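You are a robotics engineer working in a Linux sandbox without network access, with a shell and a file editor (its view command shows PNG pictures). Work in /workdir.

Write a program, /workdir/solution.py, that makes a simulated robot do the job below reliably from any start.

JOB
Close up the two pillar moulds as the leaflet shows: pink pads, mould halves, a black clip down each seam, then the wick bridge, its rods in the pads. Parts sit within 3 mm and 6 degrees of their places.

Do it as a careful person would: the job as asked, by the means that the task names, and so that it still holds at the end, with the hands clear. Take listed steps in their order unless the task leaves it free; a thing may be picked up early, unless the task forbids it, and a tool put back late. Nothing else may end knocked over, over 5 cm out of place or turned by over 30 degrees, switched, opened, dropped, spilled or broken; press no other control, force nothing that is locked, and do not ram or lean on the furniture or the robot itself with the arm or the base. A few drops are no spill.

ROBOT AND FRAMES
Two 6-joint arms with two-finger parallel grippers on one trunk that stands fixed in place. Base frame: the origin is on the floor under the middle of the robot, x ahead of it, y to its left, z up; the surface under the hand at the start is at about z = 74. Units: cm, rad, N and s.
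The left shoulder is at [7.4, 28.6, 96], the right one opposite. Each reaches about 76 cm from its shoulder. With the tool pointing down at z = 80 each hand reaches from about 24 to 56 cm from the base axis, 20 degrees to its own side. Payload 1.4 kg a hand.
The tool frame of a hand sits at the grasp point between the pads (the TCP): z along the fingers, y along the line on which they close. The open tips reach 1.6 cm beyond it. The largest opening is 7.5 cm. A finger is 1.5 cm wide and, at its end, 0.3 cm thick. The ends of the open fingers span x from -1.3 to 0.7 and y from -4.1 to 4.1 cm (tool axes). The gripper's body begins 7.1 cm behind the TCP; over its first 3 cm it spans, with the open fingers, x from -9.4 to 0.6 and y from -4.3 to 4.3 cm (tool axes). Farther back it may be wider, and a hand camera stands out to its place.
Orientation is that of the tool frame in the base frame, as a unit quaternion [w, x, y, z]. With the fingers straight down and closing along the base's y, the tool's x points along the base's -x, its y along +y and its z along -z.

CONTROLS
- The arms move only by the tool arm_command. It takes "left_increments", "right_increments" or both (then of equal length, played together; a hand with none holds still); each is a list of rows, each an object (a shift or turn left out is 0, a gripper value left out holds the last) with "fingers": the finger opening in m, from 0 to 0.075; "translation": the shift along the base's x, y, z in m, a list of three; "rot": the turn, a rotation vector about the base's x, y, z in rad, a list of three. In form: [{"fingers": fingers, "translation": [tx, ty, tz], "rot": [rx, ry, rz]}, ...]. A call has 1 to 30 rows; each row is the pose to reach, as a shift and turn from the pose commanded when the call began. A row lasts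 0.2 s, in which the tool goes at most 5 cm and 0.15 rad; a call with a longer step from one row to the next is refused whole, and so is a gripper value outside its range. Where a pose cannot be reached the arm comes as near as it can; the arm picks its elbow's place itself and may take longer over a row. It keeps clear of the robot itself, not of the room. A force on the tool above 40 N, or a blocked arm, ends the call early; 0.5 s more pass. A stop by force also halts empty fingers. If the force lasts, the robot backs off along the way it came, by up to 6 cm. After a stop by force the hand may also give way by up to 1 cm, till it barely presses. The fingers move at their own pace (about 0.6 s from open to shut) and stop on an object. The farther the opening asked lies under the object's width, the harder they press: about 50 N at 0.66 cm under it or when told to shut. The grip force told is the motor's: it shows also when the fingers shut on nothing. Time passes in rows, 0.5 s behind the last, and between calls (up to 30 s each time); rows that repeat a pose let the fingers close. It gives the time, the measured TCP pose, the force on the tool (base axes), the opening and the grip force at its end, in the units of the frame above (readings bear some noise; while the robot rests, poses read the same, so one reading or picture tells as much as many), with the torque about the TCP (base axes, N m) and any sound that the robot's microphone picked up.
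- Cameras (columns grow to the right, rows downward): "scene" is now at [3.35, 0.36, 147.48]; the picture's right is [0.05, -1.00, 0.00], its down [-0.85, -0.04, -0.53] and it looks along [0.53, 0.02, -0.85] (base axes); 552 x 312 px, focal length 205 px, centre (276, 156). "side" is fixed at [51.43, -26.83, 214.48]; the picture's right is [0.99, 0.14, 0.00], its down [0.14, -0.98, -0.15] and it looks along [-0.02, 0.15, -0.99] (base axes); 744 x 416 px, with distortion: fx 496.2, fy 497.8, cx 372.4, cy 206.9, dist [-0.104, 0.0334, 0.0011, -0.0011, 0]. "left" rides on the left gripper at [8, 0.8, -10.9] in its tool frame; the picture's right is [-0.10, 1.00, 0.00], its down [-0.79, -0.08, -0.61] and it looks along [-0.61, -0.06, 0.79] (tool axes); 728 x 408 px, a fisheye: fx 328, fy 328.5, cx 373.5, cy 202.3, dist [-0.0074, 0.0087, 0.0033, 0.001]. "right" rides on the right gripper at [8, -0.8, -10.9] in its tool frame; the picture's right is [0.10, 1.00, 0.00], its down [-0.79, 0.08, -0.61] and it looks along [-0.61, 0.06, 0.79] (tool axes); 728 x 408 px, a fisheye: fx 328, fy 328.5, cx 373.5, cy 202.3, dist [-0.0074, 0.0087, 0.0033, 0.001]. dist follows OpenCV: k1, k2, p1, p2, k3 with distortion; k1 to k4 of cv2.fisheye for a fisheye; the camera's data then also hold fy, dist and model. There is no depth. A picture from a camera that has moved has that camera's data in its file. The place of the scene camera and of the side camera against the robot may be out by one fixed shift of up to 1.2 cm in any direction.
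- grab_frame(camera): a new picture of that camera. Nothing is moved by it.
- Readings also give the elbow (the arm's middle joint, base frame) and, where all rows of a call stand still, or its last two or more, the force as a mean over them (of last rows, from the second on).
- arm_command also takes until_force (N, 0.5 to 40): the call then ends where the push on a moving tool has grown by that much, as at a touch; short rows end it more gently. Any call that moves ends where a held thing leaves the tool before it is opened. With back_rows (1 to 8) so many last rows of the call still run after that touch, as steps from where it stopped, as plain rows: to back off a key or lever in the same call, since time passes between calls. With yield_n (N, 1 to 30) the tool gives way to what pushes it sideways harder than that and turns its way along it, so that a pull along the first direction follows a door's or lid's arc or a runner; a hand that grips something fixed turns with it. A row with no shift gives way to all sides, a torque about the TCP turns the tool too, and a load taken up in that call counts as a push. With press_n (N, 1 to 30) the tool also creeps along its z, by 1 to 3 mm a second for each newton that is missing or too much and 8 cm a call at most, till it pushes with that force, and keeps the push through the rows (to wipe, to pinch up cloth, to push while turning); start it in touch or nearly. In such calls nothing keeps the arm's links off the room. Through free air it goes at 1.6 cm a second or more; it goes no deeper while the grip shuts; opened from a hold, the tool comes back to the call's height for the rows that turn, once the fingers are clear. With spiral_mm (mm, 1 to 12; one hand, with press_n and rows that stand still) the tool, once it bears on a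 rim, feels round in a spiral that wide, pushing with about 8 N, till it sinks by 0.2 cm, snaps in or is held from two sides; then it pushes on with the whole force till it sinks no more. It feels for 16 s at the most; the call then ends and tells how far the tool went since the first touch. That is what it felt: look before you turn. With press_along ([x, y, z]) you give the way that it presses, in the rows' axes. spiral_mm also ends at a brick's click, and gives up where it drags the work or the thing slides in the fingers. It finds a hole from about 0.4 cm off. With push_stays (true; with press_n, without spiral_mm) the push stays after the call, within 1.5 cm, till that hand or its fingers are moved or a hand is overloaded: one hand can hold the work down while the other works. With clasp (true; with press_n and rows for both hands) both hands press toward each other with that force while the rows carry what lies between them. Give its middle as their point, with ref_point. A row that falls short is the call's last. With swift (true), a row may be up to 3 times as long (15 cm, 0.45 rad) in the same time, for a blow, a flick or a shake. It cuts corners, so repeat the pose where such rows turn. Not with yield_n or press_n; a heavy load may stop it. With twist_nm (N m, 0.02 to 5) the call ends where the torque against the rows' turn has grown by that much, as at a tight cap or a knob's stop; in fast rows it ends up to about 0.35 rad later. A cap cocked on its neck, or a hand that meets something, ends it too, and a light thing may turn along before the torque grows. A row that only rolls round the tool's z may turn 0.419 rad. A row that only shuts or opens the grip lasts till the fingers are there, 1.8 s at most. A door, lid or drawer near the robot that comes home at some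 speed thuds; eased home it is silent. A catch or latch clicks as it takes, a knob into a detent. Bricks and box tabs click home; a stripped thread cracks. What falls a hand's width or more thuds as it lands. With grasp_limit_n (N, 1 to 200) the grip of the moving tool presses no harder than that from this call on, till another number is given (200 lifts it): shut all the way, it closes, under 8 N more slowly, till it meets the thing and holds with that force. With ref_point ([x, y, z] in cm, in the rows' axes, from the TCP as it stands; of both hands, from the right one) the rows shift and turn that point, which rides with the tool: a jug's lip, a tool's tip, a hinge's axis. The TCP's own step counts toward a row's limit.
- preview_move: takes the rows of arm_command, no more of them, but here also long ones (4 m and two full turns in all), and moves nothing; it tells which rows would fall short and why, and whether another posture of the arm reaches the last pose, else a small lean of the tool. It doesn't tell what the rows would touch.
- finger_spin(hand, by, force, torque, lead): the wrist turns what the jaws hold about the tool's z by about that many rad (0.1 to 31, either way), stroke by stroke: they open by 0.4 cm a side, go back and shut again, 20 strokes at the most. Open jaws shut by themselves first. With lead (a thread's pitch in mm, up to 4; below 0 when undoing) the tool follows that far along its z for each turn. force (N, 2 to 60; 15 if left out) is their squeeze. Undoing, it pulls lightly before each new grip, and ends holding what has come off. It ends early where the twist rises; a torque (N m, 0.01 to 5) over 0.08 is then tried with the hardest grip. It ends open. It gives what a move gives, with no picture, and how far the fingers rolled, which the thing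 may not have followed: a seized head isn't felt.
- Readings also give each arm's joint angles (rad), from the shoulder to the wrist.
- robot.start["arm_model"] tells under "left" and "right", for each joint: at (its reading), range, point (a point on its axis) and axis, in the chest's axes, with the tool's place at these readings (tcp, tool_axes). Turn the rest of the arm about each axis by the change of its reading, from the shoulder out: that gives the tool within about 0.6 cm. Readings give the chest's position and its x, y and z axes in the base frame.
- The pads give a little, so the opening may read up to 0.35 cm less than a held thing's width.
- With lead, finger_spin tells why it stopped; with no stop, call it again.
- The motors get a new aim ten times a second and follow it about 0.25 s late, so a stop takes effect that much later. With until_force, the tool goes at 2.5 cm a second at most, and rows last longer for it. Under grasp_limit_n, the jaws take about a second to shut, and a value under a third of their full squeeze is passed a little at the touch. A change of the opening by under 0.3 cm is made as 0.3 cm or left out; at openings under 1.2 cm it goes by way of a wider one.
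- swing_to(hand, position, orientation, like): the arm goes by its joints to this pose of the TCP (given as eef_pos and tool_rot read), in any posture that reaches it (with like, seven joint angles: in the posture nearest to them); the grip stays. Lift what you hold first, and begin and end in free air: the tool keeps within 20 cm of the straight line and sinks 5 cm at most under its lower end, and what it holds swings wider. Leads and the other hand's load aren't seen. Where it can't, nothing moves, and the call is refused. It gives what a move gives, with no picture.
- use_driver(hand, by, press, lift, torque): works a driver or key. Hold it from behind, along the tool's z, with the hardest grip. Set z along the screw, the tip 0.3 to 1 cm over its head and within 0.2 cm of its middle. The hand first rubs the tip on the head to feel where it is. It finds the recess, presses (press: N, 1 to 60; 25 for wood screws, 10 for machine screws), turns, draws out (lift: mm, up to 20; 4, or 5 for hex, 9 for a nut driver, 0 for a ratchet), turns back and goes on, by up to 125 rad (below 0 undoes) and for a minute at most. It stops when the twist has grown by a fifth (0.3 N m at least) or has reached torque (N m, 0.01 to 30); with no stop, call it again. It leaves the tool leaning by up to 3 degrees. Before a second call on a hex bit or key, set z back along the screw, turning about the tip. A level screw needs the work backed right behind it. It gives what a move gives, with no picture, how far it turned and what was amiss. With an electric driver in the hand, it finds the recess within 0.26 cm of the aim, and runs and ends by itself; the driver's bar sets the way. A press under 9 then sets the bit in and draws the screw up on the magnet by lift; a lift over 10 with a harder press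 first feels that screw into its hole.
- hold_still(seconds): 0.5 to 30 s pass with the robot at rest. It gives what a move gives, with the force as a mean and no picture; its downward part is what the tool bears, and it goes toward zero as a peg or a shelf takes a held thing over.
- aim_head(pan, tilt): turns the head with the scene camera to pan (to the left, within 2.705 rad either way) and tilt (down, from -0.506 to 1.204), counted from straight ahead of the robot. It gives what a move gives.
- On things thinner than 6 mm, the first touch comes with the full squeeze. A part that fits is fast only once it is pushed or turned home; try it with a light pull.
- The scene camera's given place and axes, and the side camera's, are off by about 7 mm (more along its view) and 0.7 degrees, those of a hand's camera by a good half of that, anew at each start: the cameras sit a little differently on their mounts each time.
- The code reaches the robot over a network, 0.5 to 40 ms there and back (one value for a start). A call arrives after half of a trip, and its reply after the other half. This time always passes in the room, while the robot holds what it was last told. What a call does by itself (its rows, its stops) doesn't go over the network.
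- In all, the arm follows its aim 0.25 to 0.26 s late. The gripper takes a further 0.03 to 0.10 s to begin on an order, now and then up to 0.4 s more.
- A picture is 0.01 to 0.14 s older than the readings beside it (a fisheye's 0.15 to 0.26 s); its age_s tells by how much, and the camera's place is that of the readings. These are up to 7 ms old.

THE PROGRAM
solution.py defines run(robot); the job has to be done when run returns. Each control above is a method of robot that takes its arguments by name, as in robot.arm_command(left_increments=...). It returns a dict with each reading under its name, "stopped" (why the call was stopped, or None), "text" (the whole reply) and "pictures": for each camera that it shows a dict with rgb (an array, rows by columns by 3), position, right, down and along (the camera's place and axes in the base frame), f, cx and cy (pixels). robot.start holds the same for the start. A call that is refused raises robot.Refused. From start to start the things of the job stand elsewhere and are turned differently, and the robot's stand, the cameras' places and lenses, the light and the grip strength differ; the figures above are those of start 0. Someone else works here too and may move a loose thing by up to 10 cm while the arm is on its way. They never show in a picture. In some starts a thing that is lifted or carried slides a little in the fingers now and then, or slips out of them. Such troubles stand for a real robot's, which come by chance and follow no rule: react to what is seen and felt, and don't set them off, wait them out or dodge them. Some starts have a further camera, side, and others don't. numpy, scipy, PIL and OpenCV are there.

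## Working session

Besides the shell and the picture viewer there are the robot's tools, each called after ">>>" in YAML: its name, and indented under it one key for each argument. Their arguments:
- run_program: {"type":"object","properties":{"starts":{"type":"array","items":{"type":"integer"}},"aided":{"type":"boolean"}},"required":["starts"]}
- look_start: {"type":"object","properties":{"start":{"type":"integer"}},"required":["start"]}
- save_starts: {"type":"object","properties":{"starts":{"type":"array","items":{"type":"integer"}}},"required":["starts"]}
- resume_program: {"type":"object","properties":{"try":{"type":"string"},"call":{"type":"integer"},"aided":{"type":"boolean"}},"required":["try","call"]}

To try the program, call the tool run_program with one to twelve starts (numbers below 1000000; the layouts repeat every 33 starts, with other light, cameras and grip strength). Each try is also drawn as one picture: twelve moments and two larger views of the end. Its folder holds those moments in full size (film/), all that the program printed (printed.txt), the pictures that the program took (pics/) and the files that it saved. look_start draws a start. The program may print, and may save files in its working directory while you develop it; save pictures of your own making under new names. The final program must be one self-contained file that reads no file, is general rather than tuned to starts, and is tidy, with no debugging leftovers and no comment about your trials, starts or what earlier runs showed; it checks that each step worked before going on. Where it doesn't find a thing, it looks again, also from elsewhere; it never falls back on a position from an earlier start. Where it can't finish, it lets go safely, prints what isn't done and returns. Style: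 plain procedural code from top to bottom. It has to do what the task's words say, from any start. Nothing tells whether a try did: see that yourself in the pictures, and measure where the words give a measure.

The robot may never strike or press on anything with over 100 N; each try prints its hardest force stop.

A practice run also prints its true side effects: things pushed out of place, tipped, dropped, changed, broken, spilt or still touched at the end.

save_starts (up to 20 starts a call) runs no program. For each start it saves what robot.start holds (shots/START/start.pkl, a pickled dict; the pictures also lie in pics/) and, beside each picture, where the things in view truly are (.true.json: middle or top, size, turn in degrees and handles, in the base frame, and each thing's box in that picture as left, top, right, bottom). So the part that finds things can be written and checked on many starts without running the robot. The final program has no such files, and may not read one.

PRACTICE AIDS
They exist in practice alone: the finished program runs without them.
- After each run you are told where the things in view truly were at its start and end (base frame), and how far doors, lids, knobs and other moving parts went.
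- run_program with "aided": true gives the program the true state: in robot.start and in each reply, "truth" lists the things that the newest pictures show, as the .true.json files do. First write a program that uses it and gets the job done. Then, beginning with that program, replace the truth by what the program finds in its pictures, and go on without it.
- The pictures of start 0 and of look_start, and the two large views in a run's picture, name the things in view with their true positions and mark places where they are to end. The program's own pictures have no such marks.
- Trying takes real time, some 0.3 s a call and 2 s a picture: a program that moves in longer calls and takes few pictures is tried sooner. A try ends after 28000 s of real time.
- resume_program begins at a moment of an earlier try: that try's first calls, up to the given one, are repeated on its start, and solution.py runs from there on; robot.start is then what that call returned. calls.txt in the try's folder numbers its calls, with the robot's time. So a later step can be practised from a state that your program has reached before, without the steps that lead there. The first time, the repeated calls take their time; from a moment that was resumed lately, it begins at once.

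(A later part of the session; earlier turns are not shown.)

>>> run_program:
  starts: [100,101,102,103,104,105,106,107,108,109,110,111]

```text
start 100: the program ran to its end; ended at 751 s after 488 calls; force stops 0; side effects: none; picture: runs/019_start100/film.png
truly, at the start (base frame, cm): pillar mould base middle [54.4, -20.5, 75.2], turned -135.0 degrees; six-sided floor pad middle [72.2, -5.3, 75.2], turned 3.0 degrees; six-sided mould half middle [56.7, 0.7, 78.5], turned 95.0 degrees; six-sided mould half middle [76.5, -14.1, 78.5], turned -110.0 degrees; square floor pad middle [34.0, -35.5, 75.2], turned 150.0 degrees; square mould half middle [62.5, -34.4, 78.5], turned -113.0 degrees; square mould half middle [45.2, -12.2, 78.5], turned 5.0 degrees; seam clip middle [29.0, -55.5, 76.2], turned -39.0 degrees; seam clip middle [36.7, -29.5, 76.2], turned 37.0 degrees; seam clip middle [51.8, -55.9, 76.2], turned 33.0 degrees; seam clip middle [43.1, -35.0, 76.2], turned 17.0 degrees; wick bridge middle [75.2, 11.9, 79.7], turned -37.0 degrees
truly, at the end (base frame, cm): pillar mould base middle [54.4, -20.5, 75.2], turned -135.0 degrees; six-sided floor pad middle [59.3, -15.8, 76.2], turned 45.0 degrees; six-sided mould half middle [60.2, -16.6, 80.1], turned -135.0 degrees; six-sided mould half middle [58.4, -14.9, 80.1], turned 45.0 degrees; square floor pad middle [49.6, -25.3, 76.2], turned 45.0 degrees; square mould half middle [48.5, -24.1, 80.1], turned 45.0 degrees; square mould half middle [50.8, -26.5, 80.1], turned -135.0 degrees; seam clip middle [46.3, -28.8, 82.8], turned -135.0 degrees; seam clip middle [53.1, -21.9, 82.8], turned 45.0 degrees; seam clip middle [62.8, -12.4, 82.8], turned 45.0 degrees; seam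 clip middle [55.9, -19.2, 82.8], turned -135.0 degrees; wick bridge middle [54.4, -20.6, 81.2], turned -136.0 degrees
Both moulds are closed up.

start 101: the program ran to its end; ended at 642 s after 402 calls; force stops 0; side effects: none; picture: runs/019_start101/film.png
truly, at the start (base frame, cm): pillar mould base middle [40.4, -0.3, 75.2], turned 22.0 degrees; six-sided floor pad middle [34.2, 18.9, 75.2], turned 99.0 degrees; six-sided mould half middle [49.3, 18.8, 78.5], turned -23.0 degrees; six-sided mould half middle [59.8, 22.3, 78.5], turned -60.0 degrees; square floor pad middle [41.1, -29.1, 75.2], turned -9.0 degrees; square mould half middle [52.1, -16.5, 78.5], turned 5.0 degrees; square mould half middle [40.6, -16.6, 78.5], turned 168.0 degrees; seam clip middle [34.5, -23.3, 76.2], turned 40.0 degrees; seam clip middle [53.3, -28.1, 76.2], turned 85.0 degrees; seam clip middle [48.8, -23.3, 76.2], turned 178.0 degrees; seam clip middle [27.8, -23.4, 76.2], turned -34.0 degrees; wick bridge middle [43.1, 36.3, 79.7], turned 0.0 degrees; rod block middle [43.1, 36.1, 76.0], turned 0.0 degrees
truly, at the end (base frame, cm): pillar mould base middle [40.4, -0.3, 75.2], turned 22.0 degrees; six-sided floor pad middle [34.0, -2.8, 76.2], turned 22.0 degrees; six-sided mould half middle [33.6, -1.6, 80.1], turned 22.0 degrees; six-sided mould half middle [34.5, -4.0, 80.1], turned -158.0 degrees; square floor pad middle [46.6, 2.3, 76.2], turned 22.0 degrees; square mould half middle [47.3, 0.8, 80.1], turned -158.0 degrees; square mould half middle [46.1, 3.8, 80.1], turned 22.0 degrees; seam clip middle [38.6, -1.0, 82.8], turned 22.0 degrees; seam clip middle [51.2, 4.1, 82.8], turned 22.0 degrees; seam clip middle [42.3, 0.5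, 82.8], turned -158.0 degrees; seam clip middle [29.7, -4.6, 82.8], turned -158.0 degrees; wick bridge middle [40.4, -0.3, 81.2], turned -158.0 degrees; rod block middle [43.1, 36.1, 76.0], turned 0.0 degrees
Both moulds are closed up.

start 102: the program ran to its end; ended at 808 s after 533 calls; force stops 0; side effects: none; picture: runs/019_start102/film.png
truly, at the start (base frame, cm): pillar mould base middle [46.4, -20.1, 75.2], turned 88.0 degrees; six-sided floor pad middle [38.9, 11.4, 75.2], turned -44.0 degrees; six-sided mould half middle [46.8, 11.4, 78.5], turned -92.0 degrees; six-sided mould half middle [50.6, 31.8, 78.5], turned -163.0 degrees; square floor pad middle [28.7, -24.1, 75.2], turned -49.0 degrees; square mould half middle [63.7, -53.9, 78.5], turned 105.0 degrees; square mould half middle [61.8, -41.0, 78.5], turned -154.0 degrees; seam clip middle [36.7, -12.9, 76.2], turned 108.0 degrees; seam clip middle [47.8, -39.5, 76.2], turned 143.0 degrees; seam clip middle [37.3, -42.0, 76.2], turned 75.0 degrees; seam clip middle [38.8, -49.7, 76.2], turned -104.0 degrees; wick bridge middle [46.3, 24.5, 79.7], turned 0.0 degrees; rod block middle [46.3, 24.4, 76.0], turned 0.0 degrees
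truly, at the end (base frame, cm): pillar mould base middle [46.4, -20.1, 75.2], turned 88.0 degrees; six-sided floor pad middle [46.1, -26.9, 76.2], turned -33.0 degrees; six-sided mould half middle [44.9, -26.9, 80.1], turned 87.0 degrees; six-sided mould half middle [47.4, -27.0, 80.1], turned -93.0 degrees; square floor pad middle [46.7, -13.3, 76.2], turned 88.0 degrees; square mould half middle [48.3, -13.4, 80.1], turned -92.0 degrees; square mould half middle [45.0, -13.3, 80.1], turned 88.0 degrees; seam clip middle [46.4, -22.2, 82.8], turned 87.0 degrees; seam clip middle [46.5, -18.1, 82.8], turned -92.0 degrees; seam clip middle [46.9, -8.6, 82.8], turned 88.0 degrees; seam clip middle [46.0, -31.8, 82.8], turned -93.0 degrees; wick bridge middle [46.4, -20.1, 81.2], turned -92.0 degrees; rod block middle [46.2, 24.4, 76.0], turned 0.0 degrees
six-sided mould's inner clip: it doesn't sit right
Both moulds are closed up.

start 103: the program ran to its end; ended at 701 s after 460 calls; force stops 0; side effects: none; picture: runs/019_start103/film.png
truly, at the start (base frame, cm): pillar mould base middle [55.2, 11.9, 75.2], turned 49.0 degrees; six-sided floor pad middle [36.1, 23.4, 75.2], turned -137.0 degrees; six-sided mould half middle [62.2, 32.4, 78.5], turned -122.0 degrees; six-sided mould half middle [37.3, 33.4, 78.5], turned -62.0 degrees; square floor pad middle [36.1, 7.0, 75.2], turned -25.0 degrees; square mould half middle [37.3, -23.8, 78.5], turned -84.0 degrees; square mould half middle [58.0, -12.2, 78.5], turned -156.0 degrees; seam clip middle [68.9, -9.2, 76.2], turned -116.0 degrees; seam clip middle [72.7, -18.4, 76.2], turned -34.0 degrees; seam clip middle [50.2, -8.5, 76.2], turned 35.0 degrees; seam clip middle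 [42.9, -10.9, 76.2], turned 166.0 degrees; wick bridge middle [43.8, 47.5, 79.7], turned -14.0 degrees; rod block middle [43.8, 47.4, 76.0], turned -14.0 degrees
truly, at the end (base frame, cm): pillar mould base middle [55.2, 11.9, 75.2], turned 49.0 degrees; six-sided floor pad middle [50.8, 6.8, 76.2], turned 170.0 degrees; six-sided mould half middle [49.8, 7.6, 80.1], turned 49.0 degrees; six-sided mould half middle [51.7, 6.0, 80.1], turned -131.0 degrees; square mould half middle [60.9, 15.9, 80.1], turned -131.0 degrees; square mould half middle [58.4, 18.1, 80.1], turned 49.0 degrees; seam clip middle [56.5, 13.3, 82.8], turned -131.0 degrees; seam clip middle [62.7, 20.6, 82.8], turned 49.0 degrees; seam clip middle [54.0, 10.4, 82.8], turned 49.0 degrees; seam clip middle [47.7, 3.1, 82.8], turned -131.0 degrees; wick bridge middle [55.2, 11.9, 81.2], turned 49.0 degrees; rod block middle [43.7, 47.3, 76.0], turned -14.0 degrees
front square half: the hand meets something
Both moulds are closed up.

start 104: the program ran to its end; ended at 513 s after 339 calls; force stops 0; side effects: none; picture: runs/019_start104/film.png
truly, at the start (base frame, cm): pillar mould base middle [37.3, 1.4, 75.2], turned 72.0 degrees; six-sided floor pad middle [23.0, 7.7, 75.2], turned -34.0 degrees; six-sided mould half middle [38.3, 23.3, 78.5], turned -115.0 degrees; six-sided mould half middle [53.8, 20.0, 78.5], turned -41.0 degrees; square floor pad middle [22.5, -7.1, 75.2], turned 124.0 degrees; square mould half middle [50.3, -39.8, 78.5], turned -102.0 degrees; square mould half middle [53.7, -10.0, 78.5], turned -55.0 degrees; seam clip middle [50.5, -28.6, 76.2], turned 55.0 degrees; seam clip middle [22.0, -28.4, 76.2], turned -45.0 degrees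; seam clip middle [53.2, -23.5, 76.2], turned -140.0 degrees; seam clip middle [37.2, -45.7, 76.2], turned 3.0 degrees; wick bridge middle [42.6, 36.8, 79.7], turned 0.0 degrees; rod block middle [42.6, 36.7, 76.0], turned 0.0 degrees; leaflet middle [71.0, -2.6, 87.3], turned -91.0 degrees
truly, at the end (base frame, cm): pillar mould base middle [37.3, 1.4, 75.2], turned 72.0 degrees; six-sided floor pad middle [35.1, -5.1, 76.2], turned 12.0 degrees; six-sided mould half middle [34.0, -4.7, 80.1], turned 72.0 degrees; six-sided mould half middle [36.4, -5.5, 80.1], turned -108.0 degrees; square floor pad middle [39.4, 7.8, 76.2], turned 163.0 degrees; square mould half middle [41.0, 7.4, 80.1], turned -107.0 degrees; square mould half middle [37.9, 8.4, 80.1], turned 73.0 degrees; seam clip middle [36.7, -0.5, 82.8], turned 72.0 degrees; seam clip middle [33.7, -9.8, 82.8], turned -108.0 degrees; seam clip middle [38.0, 3.3, 82.8], turned -108.0 degrees; seam clip middle [40.9, 12.5, 82.8], turned 73.0 degrees; wick bridge middle [37.3, 1.3, 81.2], turned -108.0 degrees; rod block middle [42.6, 36.7, 76.0], turned 0.0 degrees
Both moulds are closed up.

start 105: the program ran to its end; ended at 605 s after 395 calls; force stops 0; side effects: none; picture: runs/019_start105/film.png
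truly, at the start (base frame, cm): pillar mould base middle [46.8, 10.6, 75.2], turned 3.0 degrees; six-sided floor pad middle [39.0, 25.5, 75.2], turned 55.0 degrees; six-sided mould half middle [38.4, 39.9, 78.5], turned -144.0 degrees; six-sided mould half middle [61.8, 26.6, 78.5], turned 35.0 degrees; square floor pad middle [61.7, -22.2, 75.2], turned -86.0 degrees; square mould half middle [35.1, -13.4, 78.5], turned 53.0 degrees; square mould half middle [55.3, -13.6, 78.5], turned 0.0 degrees; seam clip middle [44.8, -42.2, 76.2], turned 111.0 degrees; seam clip middle [46.3, -8.4, 76.2], turned -82.0 degrees; seam clip middle [40.3, -29.6, 76.2], turned 146.0 degrees; seam clip middle [32.6, -24.2, 76.2], turned 8.0 degrees; wick bridge middle [54.0, 47.3, 79.7], turned -4.0 degrees; rod block middle [54.0, 47.1, 76.0], turned -4.0 degrees
truly, at the end (base frame, cm): pillar mould base middle [46.8, 10.6, 75.2], turned 3.0 degrees; six-sided floor pad middle [40.0, 10.3, 76.2], turned 3.0 degrees; six-sided mould half middle [40.1, 9.0, 80.1], turned -177.0 degrees; six-sided mould half middle [39.9, 11.5, 80.1], turned 3.0 degrees; square floor pad middle [53.6, 10.9, 76.2], turned -87.0 degrees; square mould half middle [53.7, 9.3, 80.1], turned -177.0 degrees; square mould half middle [53.5, 12.6, 80.1], turned 3.0 degrees; seam clip middle [58.4, 11.2, 82.8], turned 3.0 degrees; seam clip middle [44.9, 10.4, 82.8], turned 3.0 degrees; seam clip middle [35.2, 9.9, 82.8], turned -177.0 degrees; seam clip middle [48.8, 10.6, 82.8], turned -177.0 degrees; wick bridge middle [46.9, 10.5, 81.2], turned 3.0 degrees; rod block middle [53.9, 47.1, 76.0], turned -4.0 degrees
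Both moulds are closed up.

start 106: the program ran to its end; ended at 614 s after 413 calls; force stops 0; side effects: none; picture: runs/019_start106/film.png
truly, at the start (base frame, cm): pillar mould base middle [49.6, -10.0, 75.2], turned -179.0 degrees; six-sided floor pad middle [59.4, 20.8, 75.2], turned -143.0 degrees; six-sided mould half middle [59.3, 5.5, 78.5], turned -76.0 degrees; six-sided mould half middle [47.8, 3.1, 78.5], turned -67.0 degrees; square floor pad middle [72.8, -14.2, 75.2], turned 46.0 degrees; square mould half middle [40.3, -51.5, 78.5], turned 149.0 degrees; square mould half middle [57.0, -23.7, 78.5], turned 63.0 degrees; seam clip middle [58.5, -42.4, 76.2], turned -176.0 degrees; seam clip middle [46.8, -21.5, 76.2], turned -128.0 degrees; seam clip middle [52.8, -39.6, 76.2], turned -120.0 degrees; seam clip middle [56.4, -34.4, 76.2], turned -99.0 degrees; wick bridge middle [62.1, 36.3, 79.7], turned -5.0 degrees
truly, at the end (base frame, cm): pillar mould base middle [49.6, -10.0, 75.2], turned -179.0 degrees; six-sided floor pad middle [56.3, -9.8, 76.2], turned -119.0 degrees; six-sided mould half middle [56.4, -11.1, 80.1], turned -179.0 degrees; six-sided mould half middle [56.3, -8.6, 80.1], turned 1.0 degrees; square floor pad middle [42.8, -10.2, 76.2], turned 1.0 degrees; square mould half middle [42.7, -8.6, 80.1], turned 1.0 degrees; square mould half middle [42.8, -11.8, 80.1], turned -178.0 degrees; seam clip middle [38.0, -10.3, 82.8], turned -179.0 degrees; seam clip middle [51.6, -10.0, 82.8], turned -179.0 degrees; seam clip middle [61.2, -9.8, 82.8], turned 1.0 degrees; seam clip middle [47.5, -10.1, 82.8], turned 2.0 degrees; wick bridge middle [49.5, -10.1, 81.2], turned 2.0 degrees
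six-sided pad: something has been moved
six-sided pad: something has been moved
Both moulds are closed up.

start 107: the program ran to its end; ended at 631 s after 416 calls; force stops 0; side effects: none; picture: runs/019_start107/film.png
truly, at the start (base frame, cm): pillar mould base middle [48.6, 6.1, 75.2], turned -172.0 degrees; six-sided floor pad middle [53.7, 27.7, 75.2], turned 179.0 degrees; six-sided mould half middle [71.4, 16.6, 78.5], turned -67.0 degrees; six-sided mould half middle [48.0, 20.3, 78.5], turned 161.0 degrees; square floor pad middle [42.5, -11.4, 75.2], turned 179.0 degrees; square mould half middle [56.4, -20.6, 78.5], turned 3.0 degrees; square mould half middle [68.1, -1.6, 78.5], turned 108.0 degrees; seam clip middle [47.3, -5.5, 76.2], turned -100.0 degrees; seam clip middle [60.4, -9.9, 76.2], turned 23.0 degrees; seam clip middle [42.7, -19.5, 76.2], turned -151.0 degrees; seam clip middle [56.1, -35.3, 76.2], turned -78.0 degrees; wick bridge middle [54.6, 48.8, 79.7], turned 7.0 degrees
truly, at the end (base frame, cm): pillar mould base middle [48.6, 6.1, 75.2], turned -172.0 degrees; six-sided floor pad middle [55.3, 7.0, 76.2], turned 128.0 degrees; six-sided mould half middle [55.2, 8.2, 80.1], turned 8.0 degrees; six-sided mould half middle [55.5, 5.7, 80.1], turned -172.0 degrees; square floor pad middle [41.9, 5.1, 76.2], turned -172.0 degrees; square mould half middle [41.7, 6.7, 80.1], turned 8.0 degrees; square mould half middle [42.1, 3.5, 80.1], turned -172.0 degrees; seam clip middle [50.6, 6.2, 82.8], turned -172.0 degrees; seam clip middle [46.7, 5.8, 82.8], turned 8.0 degrees; seam clip middle [60.2, 7.6, 82.8], turned 8.0 degrees; seam clip middle [37.2, 4.4, 82.8], turned -172.0 degrees; wick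 bridge middle [48.7, 6.0, 81.2], turned 8.0 degrees; rod block middle [54.6, 48.6, 76.0], turned 7.0 degrees
rear square half: the hand meets something
Both moulds are closed up.

start 108: the program ran to its end; ended at 659 s after 393 calls; force stops 0; side effects: none; picture: runs/019_start108/film.png
truly, at the start (base frame, cm): pillar mould base middle [37.7, 5.9, 75.2], turned -83.0 degrees; six-sided floor pad middle [52.4, 39.3, 75.2], turned 32.0 degrees; six-sided mould half middle [34.7, 54.6, 78.5], turned -55.0 degrees; six-sided mould half middle [36.3, 27.0, 78.5], turned -24.0 degrees; square floor pad middle [24.8, -12.8, 75.2], turned -98.0 degrees; square mould half middle [52.4, 18.6, 78.5], turned -147.0 degrees; square mould half middle [25.3, -30.2, 78.5], turned 99.0 degrees; seam clip middle [34.2, -42.0, 76.2], turned -2.0 degrees; seam clip middle [49.8, -5.3, 76.2], turned -52.0 degrees; seam clip middle [45.7, -31.8, 76.2], turned -69.0 degrees; seam clip middle [38.6, -14.5, 76.2], turned -129.0 degrees; wick bridge middle [29.7, 40.2, 79.7], turned 12.0 degrees; rod block middle [29.7, 40.1, 76.0], turned 12.0 degrees; yellow square pillar middle [74.0, -24.0, 77.6], turned -39.0 degrees
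truly, at the end (base frame, cm): pillar mould base middle [37.7, 5.9, 75.2], turned -83.0 degrees; six-sided floor pad middle [36.8, 12.6, 76.2], turned -23.0 degrees; six-sided mould half middle [35.6, 12.4, 80.1], turned 97.0 degrees; six-sided mould half middle [38.1, 12.7, 80.1], turned -83.0 degrees; square floor pad middle [38.6, -1.0, 76.2], turned 97.0 degrees; square mould half middle [40.2, -0.7, 80.1], turned -83.0 degrees; square mould half middle [37.0, -1.1, 80.1], turned 97.0 degrees; seam clip middle [39.3, -5.6, 82.8], turned -83.0 degrees; seam clip middle [37.4, 7.7, 82.8], turned -83.0 degrees; seam clip middle [36.3, 17.3, 82.8], turned 97.0 degrees; seam clip middle [38.0, 3.8, 82.8], turned 97.0 degrees; wick bridge middle [37.7, 5.8, 81.2], turned -83.0 degrees; rod block middle [29.7, 40.1, 76.0], turned 12.0 degrees
six-sided pad: stopped in row 9 (left hand): the held thing left the tool; the commanded pose is now the measured one
six-sided pad: the part slipped out of the fingers
six-sided pad: something has been moved
Both moulds are closed up.

start 109: the program ran to its end; ended at 711 s after 454 calls; force stops 0; side effects: none; picture: runs/019_start109/film.png
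truly, at the start (base frame, cm): pillar mould base middle [50.8, 8.6, 75.2], turned -75.0 degrees; six-sided floor pad middle [23.9, 41.4, 75.2], turned -141.0 degrees; six-sided mould half middle [31.5, 19.1, 78.5], turned 172.0 degrees; six-sided mould half middle [48.0, 30.8, 78.5], turned -7.0 degrees; square floor pad middle [29.1, 3.0, 75.2], turned -147.0 degrees; square mould half middle [36.6, -12.3, 78.5], turned 167.0 degrees; square mould half middle [54.9, -18.6, 78.5], turned 128.0 degrees; seam clip middle [41.9, -33.4, 76.2], turned 80.0 degrees; seam clip middle [28.7, -10.2, 76.2], turned 150.0 degrees; seam clip middle [63.1, -24.5, 76.2], turned 35.0 degrees; seam clip middle [27.0, -19.3, 76.2], turned -165.0 degrees; wick bridge middle [41.4, 41.1, 79.7], turned -24.0 degrees; rod block middle [41.3, 41.0, 76.0], turned -24.0 degrees
truly, at the end (base frame, cm): pillar mould base middle [50.8, 8.6, 75.2], turned -75.0 degrees; six-sided floor pad middle [49.0, 15.1, 76.2], turned 164.0 degrees; six-sided mould half middle [47.9, 14.8, 80.1], turned 104.0 degrees; six-sided mould half middle [50.3, 15.4, 80.1], turned -76.0 degrees; square floor pad middle [52.5, 2.0, 76.2], turned -75.0 degrees; square mould half middle [50.9, 1.5, 80.1], turned 105.0 degrees; square mould half middle [54.1, 2.4, 80.1], turned -75.0 degrees; seam clip middle [53.7, -2.7, 82.8], turned -75.0 degrees; seam clip middle [50.3, 10.4, 82.8], turned -76.0 degrees; seam clip middle [51.4, 6.5, 82.8], turned 105.0 degrees; seam clip middle [47.9, 19.8, 82.8], turned 104.0 degrees; wick bridge middle [50.8, 8.5, 81.2], turned -75.0 degrees; rod block middle [41.3, 41.1, 76.0], turned -24.0 degrees
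Both moulds are closed up.

start 110: the program ran to its end; ended at 530 s after 335 calls; force stops 0; side effects: none; picture: runs/019_start110/film.png
truly, at the start (base frame, cm): pillar mould base middle [37.3, -3.3, 75.2], turned -82.0 degrees; six-sided floor pad middle [24.2, 19.4, 75.2], turned 22.0 degrees; six-sided mould half middle [21.2, 0.4, 78.5], turned 35.0 degrees; six-sided mould half middle [37.1, 19.5, 78.5], turned -167.0 degrees; square floor pad middle [44.0, -23.6, 75.2], turned 139.0 degrees; square mould half middle [23.9, -22.7, 78.5], turned 70.0 degrees; square mould half middle [46.8, -43.5, 78.5], turned -163.0 degrees; seam clip middle [18.0, -29.0, 76.2], turned -83.0 degrees; seam clip middle [26.8, -34.3, 76.2], turned 156.0 degrees; seam clip middle [32.5, -24.2, 76.2], turned -35.0 degrees; seam clip middle [52.9, -29.1, 76.2], turned -69.0 degrees; wick bridge middle [43.5, 38.0, 79.7], turned -32.0 degrees; leaflet middle [64.9, 2.2, 87.3], turned -84.0 degrees; yellow square pillar middle [69.0, -34.0, 77.6], turned -39.0 degrees; rod block middle [43.4, 37.9, 76.0], turned -32.0 degrees
truly, at the end (base frame, cm): pillar mould base middle [37.3, -3.3, 75.2], turned -82.0 degrees; six-sided floor pad middle [36.3, 3.4, 76.2], turned -143.0 degrees; six-sided mould half middle [37.6, 3.5, 80.1], turned -83.0 degrees; six-sided mould half middle [35.1, 3.2, 80.1], turned 97.0 degrees; square floor pad middle [38.2, -10.1, 76.2], turned 8.0 degrees; square mould half middle [39.8, -9.8, 80.1], turned -82.0 degrees; square mould half middle [36.6, -10.3, 80.1], turned 98.0 degrees; seam clip middle [35.8, 8.1, 82.8], turned 97.0 degrees; seam clip middle [38.9, -14.8, 82.8], turned -82.0 degrees; seam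 clip middle [37.0, -1.4, 82.8], turned -83.0 degrees; seam clip middle [37.5, -5.2, 82.8], turned 98.0 degrees; wick bridge middle [37.3, -3.4, 81.2], turned -82.0 degrees; rod block middle [43.4, 37.9, 76.0], turned -32.0 degrees
Both moulds are closed up.

start 111: the program ran to its end; ended at 615 s after 397 calls; force stops 0; side effects: none; picture: runs/019_start111/film.png
truly, at the start (base frame, cm): pillar mould base middle [36.6, 9.7, 75.2], turned 47.0 degrees; six-sided floor pad middle [42.7, 32.0, 75.2], turned 159.0 degrees; six-sided mould half middle [61.8, 25.1, 78.5], turned 42.0 degrees; six-sided mould half middle [57.1, 10.9, 78.5], turned -70.0 degrees; square floor pad middle [29.2, -13.0, 75.2], turned 71.0 degrees; square mould half middle [49.1, -10.6, 78.5], turned 85.0 degrees; square mould half middle [52.1, -19.7, 78.5], turned 11.0 degrees; seam clip middle [44.6, -29.0, 76.2], turned 112.0 degrees; seam clip middle [39.4, -27.0, 76.2], turned -46.0 degrees; seam clip middle [53.8, -37.8, 76.2], turned -68.0 degrees; seam clip middle [52.8, -0.4, 76.2], turned -171.0 degrees; wick bridge middle [41.1, 46.4, 79.7], turned 9.0 degrees; rod block middle [41.2, 46.3, 76.0], turned 9.0 degrees
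truly, at the end (base frame, cm): pillar mould base middle [36.6, 9.7, 75.2], turned 47.0 degrees; six-sided floor pad middle [31.9, 4.8, 76.2], turned 107.0 degrees; six-sided mould half middle [32.8, 3.9, 80.1], turned -133.0 degrees; six-sided mould half middle [31.0, 5.6, 80.1], turned 47.0 degrees; square floor pad middle [41.2, 14.6, 76.2], turned 137.0 degrees; square mould half middle [40.1, 15.7, 80.1], turned 47.0 degrees; square mould half middle [42.5, 13.5, 80.1], turned -133.0 degrees; seam clip middle [44.6, 18.1, 82.8], turned 47.0 degrees; seam clip middle [38.0, 11.1, 82.8], turned -132.0 degrees; seam clip middle [28.7, 1.3, 82.8], turned -133.0 degrees; seam clip middle [35.3, 8.3, 82.8], turned 47.0 degrees; wick bridge middle [36.5, 9.6, 81.2], turned -134.0 degrees; rod block middle [41.1, 46.3, 76.0], turned 9.0 degrees
Both moulds are closed up.
```

```bash
cd /workdir; ls runs/019_start100; grep -rl "truly" runs/019_start100 --include=*.txt --include=*.json | head; cmp solution.py runs/019_start100/solution.py && echo same; cp solution.py dev/final_019.py
cat > dev/endcheck.py <<'E'
"""stdin: one line a try: start  base(x y yaw) then kind x y z yaw ..."""
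import sys,numpy as np
NOM={'p6':[(-6.8,0,76.25,0,60)],'p4':[(6.8,0,76.25,0,90)],'h6':[(-6.8,1.25,80.1,0,360),(-6.8,-1.25,80.1,180,360)],'h4':[(6.8,1.62,80.1,0,360),(6.8,-1.62,80.1,180,360)],
'c':[(-11.6,0,82.8,180,360),(-2,0,82.8,0,360),(2,0,82.8,180,360),(11.6,0,82.8,0,360)],'b':[(0,0,81.2,0,180)]}
for line in sys.stdin:
    f=[p.split() for p in line.split(';')]; s=f[0][0]; bx,by,a=map(float,f[0][1:]); c,n=np.cos(np.radians(a)),np.sin(np.radians(a)); out=[]
    for k,*v in f[1:]:
        x,y,z,w=map(float,v); l=np.array([c*(x-bx)+n*(y-by),-n*(x-bx)+c*(y-by),z])
        m=min(NOM[k],key=lambda m:np.linalg.norm(l-m[:3])); out.append((10*np.linalg.norm(l-m[:3]),abs((w-a-m[3]+m[4]/2)%m[4]-m[4]/2),k))
    print(s,len(out),'parts; worst %.1f mm (%s), worst %.0f deg'%(max(out)[0],max(out)[2],max(o[1] for o in out)))
E
python dev/endcheck.py <<'E'
100 54.4 -20.5 -135;p6 59.3 -15.8 76.2 45;h6 60.2 -16.6 80.1 -135;h6 58.4 -14.9 80.1 45;p4 49.6 -25.3 76.2 45;h4 48.5 -24.1 80.1 45;h4 50.8 -26.5 80.1 -135;c 46.3 -28.8 82.8 -135;c 53.1 -21.9 82.8 45;c 62.8 -12.4 82.8 45;c 55.9 -19.2 82.8 -135;b 54.4 -20.6 81.2 -136
101 40.4 -0.3 22;p6 34.0 -2.8 76.2 22;h6 33.6 -1.6 80.1 22;h6 34.5 -4.0 80.1 -158;p4 46.6 2.3 76.2 22;h4 47.3 0.8 80.1 -158;h4 46.1 3.8 80.1 22;c 38.6 -1.0 82.8 22;c 51.2 4.1 82.8 22;c 42.3 0.5 82.8 -158;c 29.7 -4.6 82.8 -158;b 40.4 -0.3 81.2 -158
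102 46.4 -20.1 88;p6 46.1 -26.9 76.2 -33;h6 44.9 -26.9 80.1 87;h6 47.4 -27.0 80.1 -93;p4 46.7 -13.3 76.2 88;h4 48.3 -13.4 80.1 -92;h4 45.0 -13.3 80.1 88;c 46.4 -22.2 82.8 87;c 46.5 -18.1 82.8 -92;c 46.9 -8.6 82.8 88;c 46.0 -31.8 82.8 -93;b 46.4 -20.1 81.2 -92
103 55.2 11.9 49;p6 50.8 6.8 76.2 170;h6 49.8 7.6 80.1 49;h6 51.7 6.0 80.1 -131;h4 60.9 15.9 80.1 -131;h4 58.4 18.1 80.1 49;c 56.5 13.3 82.8 -131;c 62.7 20.6 82.8 49;c 54.0 10.4 82.8 49;c 47.7 3.1 82.8 -131;b 55.2 11.9 81.2 49
104 37.3 1.4 72;p6 35.1 -5.1 76.2 12;h6 34.0 -4.7 80.1 72;h6 36.4 -5.5 80.1 -108;p4 39.4 7.8 76.2 163;h4 41.0 7.4 80.1 -107;h4 37.9 8.4 80.1 73;c 36.7 -0.5 82.8 72;c 33.7 -9.8 82.8 -108;c 38.0 3.3 82.8 -108;c 40.9 12.5 82.8 73;b 37.3 1.3 81.2 -108
105 46.8 10.6 3;p6 40.0 10.3 76.2 3;h6 40.1 9.0 80.1 -177;h6 39.9 11.5 80.1 3;p4 53.6 10.9 76.2 -87;h4 53.7 9.3 80.1 -177;h4 53.5 12.6 80.1 3;c 58.4 11.2 82.8 3;c 44.9 10.4 82.8 3;c 35.2 9.9 82.8 -177;c 48.8 10.6 82.8 -177;b 46.9 10.5 81.2 3
106 49.6 -10.0 -179;p6 56.3 -9.8 76.2 -119;h6 56.4 -11.1 80.1 -179;h6 56.3 -8.6 80.1 1;p4 42.8 -10.2 76.2 1;h4 42.7 -8.6 80.1 1;h4 42.8 -11.8 80.1 -178;c 38.0 -10.3 82.8 -179;c 51.6 -10.0 82.8 -179;c 61.2 -9.8 82.8 1;c 47.5 -10.1 82.8 2;b 49.5 -10.1 81.2 2
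107 48.6 6.1 -172;p6 55.3 7.0 76.2 128;h6 55.2 8.2 80.1 8;h6 55.5 5.7 80.1 -172;p4 41.9 5.1 76.2 -172;h4 41.7 6.7 80.1 8;h4 42.1 3.5 80.1 -172;c 50.6 6.2 82.8 -172;c 46.7 5.8 82.8 8;c 60.2 7.6 82.8 8;c 37.2 4.4 82.8 -172;b 48.7 6.0 81.2 8
108 37.7 5.9 -83;p6 36.8 12.6 76.2 -23;h6 35.6 12.4 80.1 97;h6 38.1 12.7 80.1 -83;p4 38.6 -1.0 76.2 97;h4 40.2 -0.7 80.1 -83;h4 37.0 -1.1 80.1 97;c 39.3 -5.6 82.8 -83;c 37.4 7.7 82.8 -83;c 36.3 17.3 82.8 97;c 38.0 3.8 82.8 97;b 37.7 5.8 81.2 -83
109 50.8 8.6 -75;p6 49.0 15.1 76.2 164;h6 47.9 14.8 80.1 104;h6 50.3 15.4 80.1 -76;p4 52.5 2.0 76.2 -75;h4 50.9 1.5 80.1 105;h4 54.1 2.4 80.1 -75;c 53.7 -2.7 82.8 -75;c 50.3 10.4 82.8 -76;c 51.4 6.5 82.8 105;c 47.9 19.8 82.8 104;b 50.8 8.5 81.2 -75
110 37.3 -3.3 -82;p6 36.3 3.4 76.2 -143;h6 37.6 3.5 80.1 -83;h6 35.1 3.2 80.1 97;p4 38.2 -10.1 76.2 8;h4 39.8 -9.8 80.1 -82;h4 36.6 -10.3 80.1 98;c 35.8 8.1 82.8 97;c 38.9 -14.8 82.8 -82;c 37.0 -1.4 82.8 -83;c 37.5 -5.2 82.8 98;b 37.3 -3.4 81.2 -82
111 36.6 9.7 47;p6 31.9 4.8 76.2 107;h6 32.8 3.9 80.1 -133;h6 31.0 5.6 80.1 47;p4 41.2 14.6 76.2 137;h4 40.1 15.7 80.1 47;h4 42.5 13.5 80.1 -133;c 44.6 18.1 82.8 47;c 38.0 11.1 82.8 -132;c 28.7 1.3 82.8 -133;c 35.3 8.3 82.8 47;b 36.5 9.6 81.2 -134
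E
```

```text
calls.txt
film
film.png
pics
printed.txt
solution.py
same
100 11 parts; worst 2.2 mm (c), worst 1 deg
101 11 parts; worst 1.3 mm (p4), worst 0 deg
102 11 parts; worst 1.3 mm (c), worst 1 deg
103 10 parts; worst 1.2 mm (c), worst 1 deg
104 11 parts; worst 1.7 mm (c), worst 1 deg
105 11 parts; worst 1.4 mm (b), worst 0 deg
106 11 parts; worst 1.4 mm (b), worst 1 deg
107 11 parts; worst 1.8 mm (c), worst 0 deg
108 11 parts; worst 1.9 mm (c), worst 0 deg
109 11 parts; worst 1.9 mm (c), worst 1 deg
110 11 parts; worst 1.4 mm (c), worst 1 deg
111 11 parts; worst 1.4 mm (b), worst 1 deg
```

View /workdir/runs/019_start103/film.png

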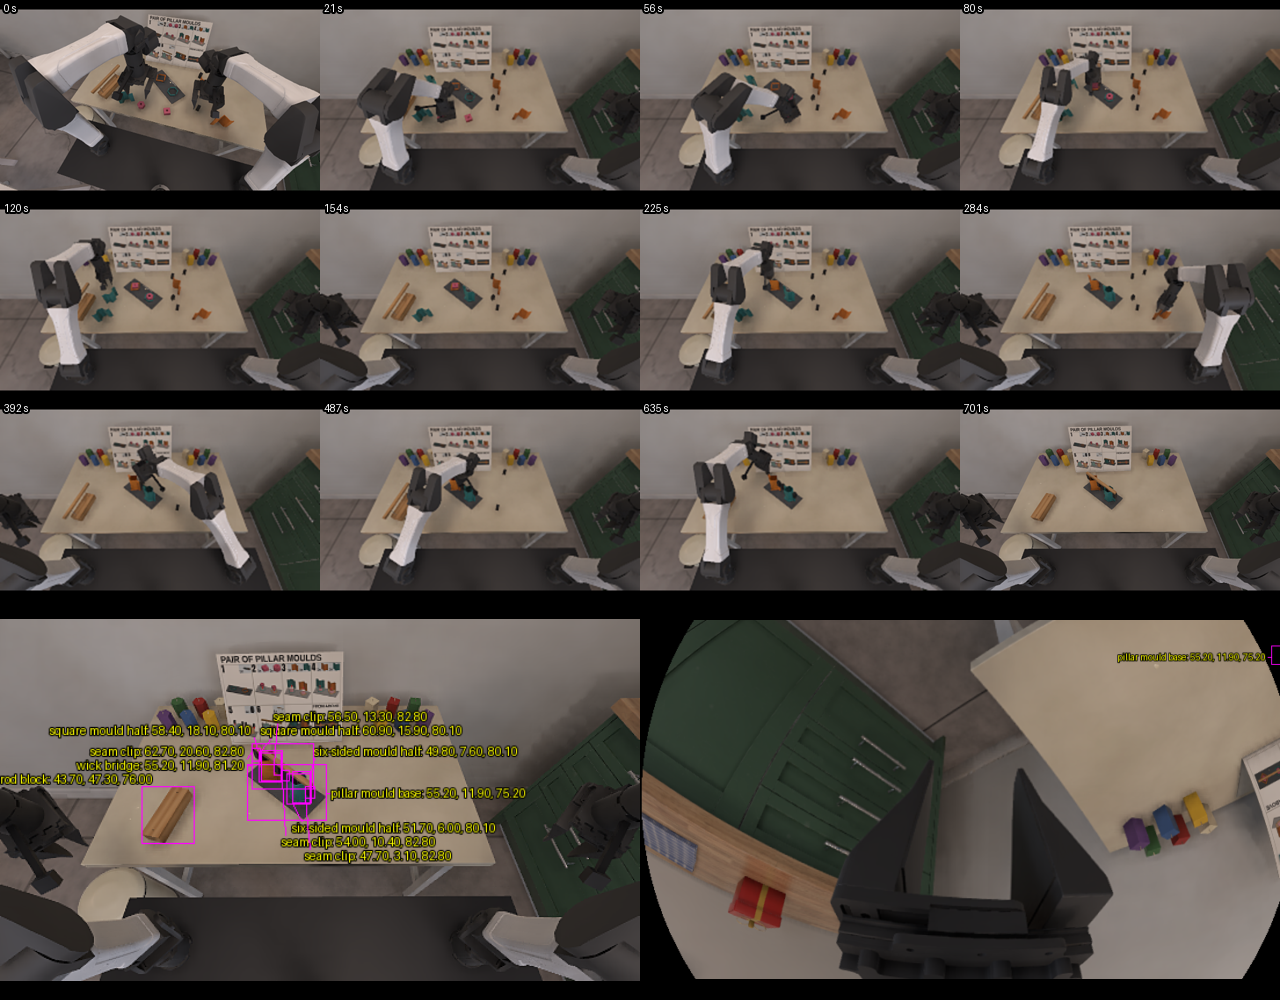

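```bash
cd /workdir && cmp solution.py dev/final_019.py && echo same && wc solution.py && cat dev/endcheck.py && grep -n -i -E "trace|open\(|pickle|imwrite|truth|start [0-9]|trial" solution.py | head
```

```text
same
  2168  13654 107476 solution.py
"""stdin: one line a try: start  base(x y yaw) then kind x y z yaw ..."""
import sys,numpy as np
NOM={'p6':[(-6.8,0,76.25,0,60)],'p4':[(6.8,0,76.25,0,90)],'h6':[(-6.8,1.25,80.1,0,360),(-6.8,-1.25,80.1,180,360)],'h4':[(6.8,1.62,80.1,0,360),(6.8,-1.62,80.1,180,360)],
'c':[(-11.6,0,82.8,180,360),(-2,0,82.8,0,360),(2,0,82.8,180,360),(11.6,0,82.8,0,360)],'b':[(0,0,81.2,0,180)]}
for line in sys.stdin:
    f=[p.split() for p in line.split(';')]; s=f[0][0]; bx,by,a=map(float,f[0][1:]); c,n=np.cos(np.radians(a)),np.sin(np.radians(a)); out=[]
    for k,*v in f[1:]:
        x,y,z,w=map(float,v); l=np.array([c*(x-bx)+n*(y-by),-n*(x-bx)+c*(y-by),z])
        m=min(NOM[k],key=lambda m:np.linalg.norm(l-m[:3])); out.append((10*np.linalg.norm(l-m[:3]),abs((w-a-m[3]+m[4]/2)%m[4]-m[4]/2),k))
    print(s,len(out),'parts; worst %.1f mm (%s), worst %.0f deg'%(max(out)[0],max(out)[2],max(o[1] for o in out)))
```

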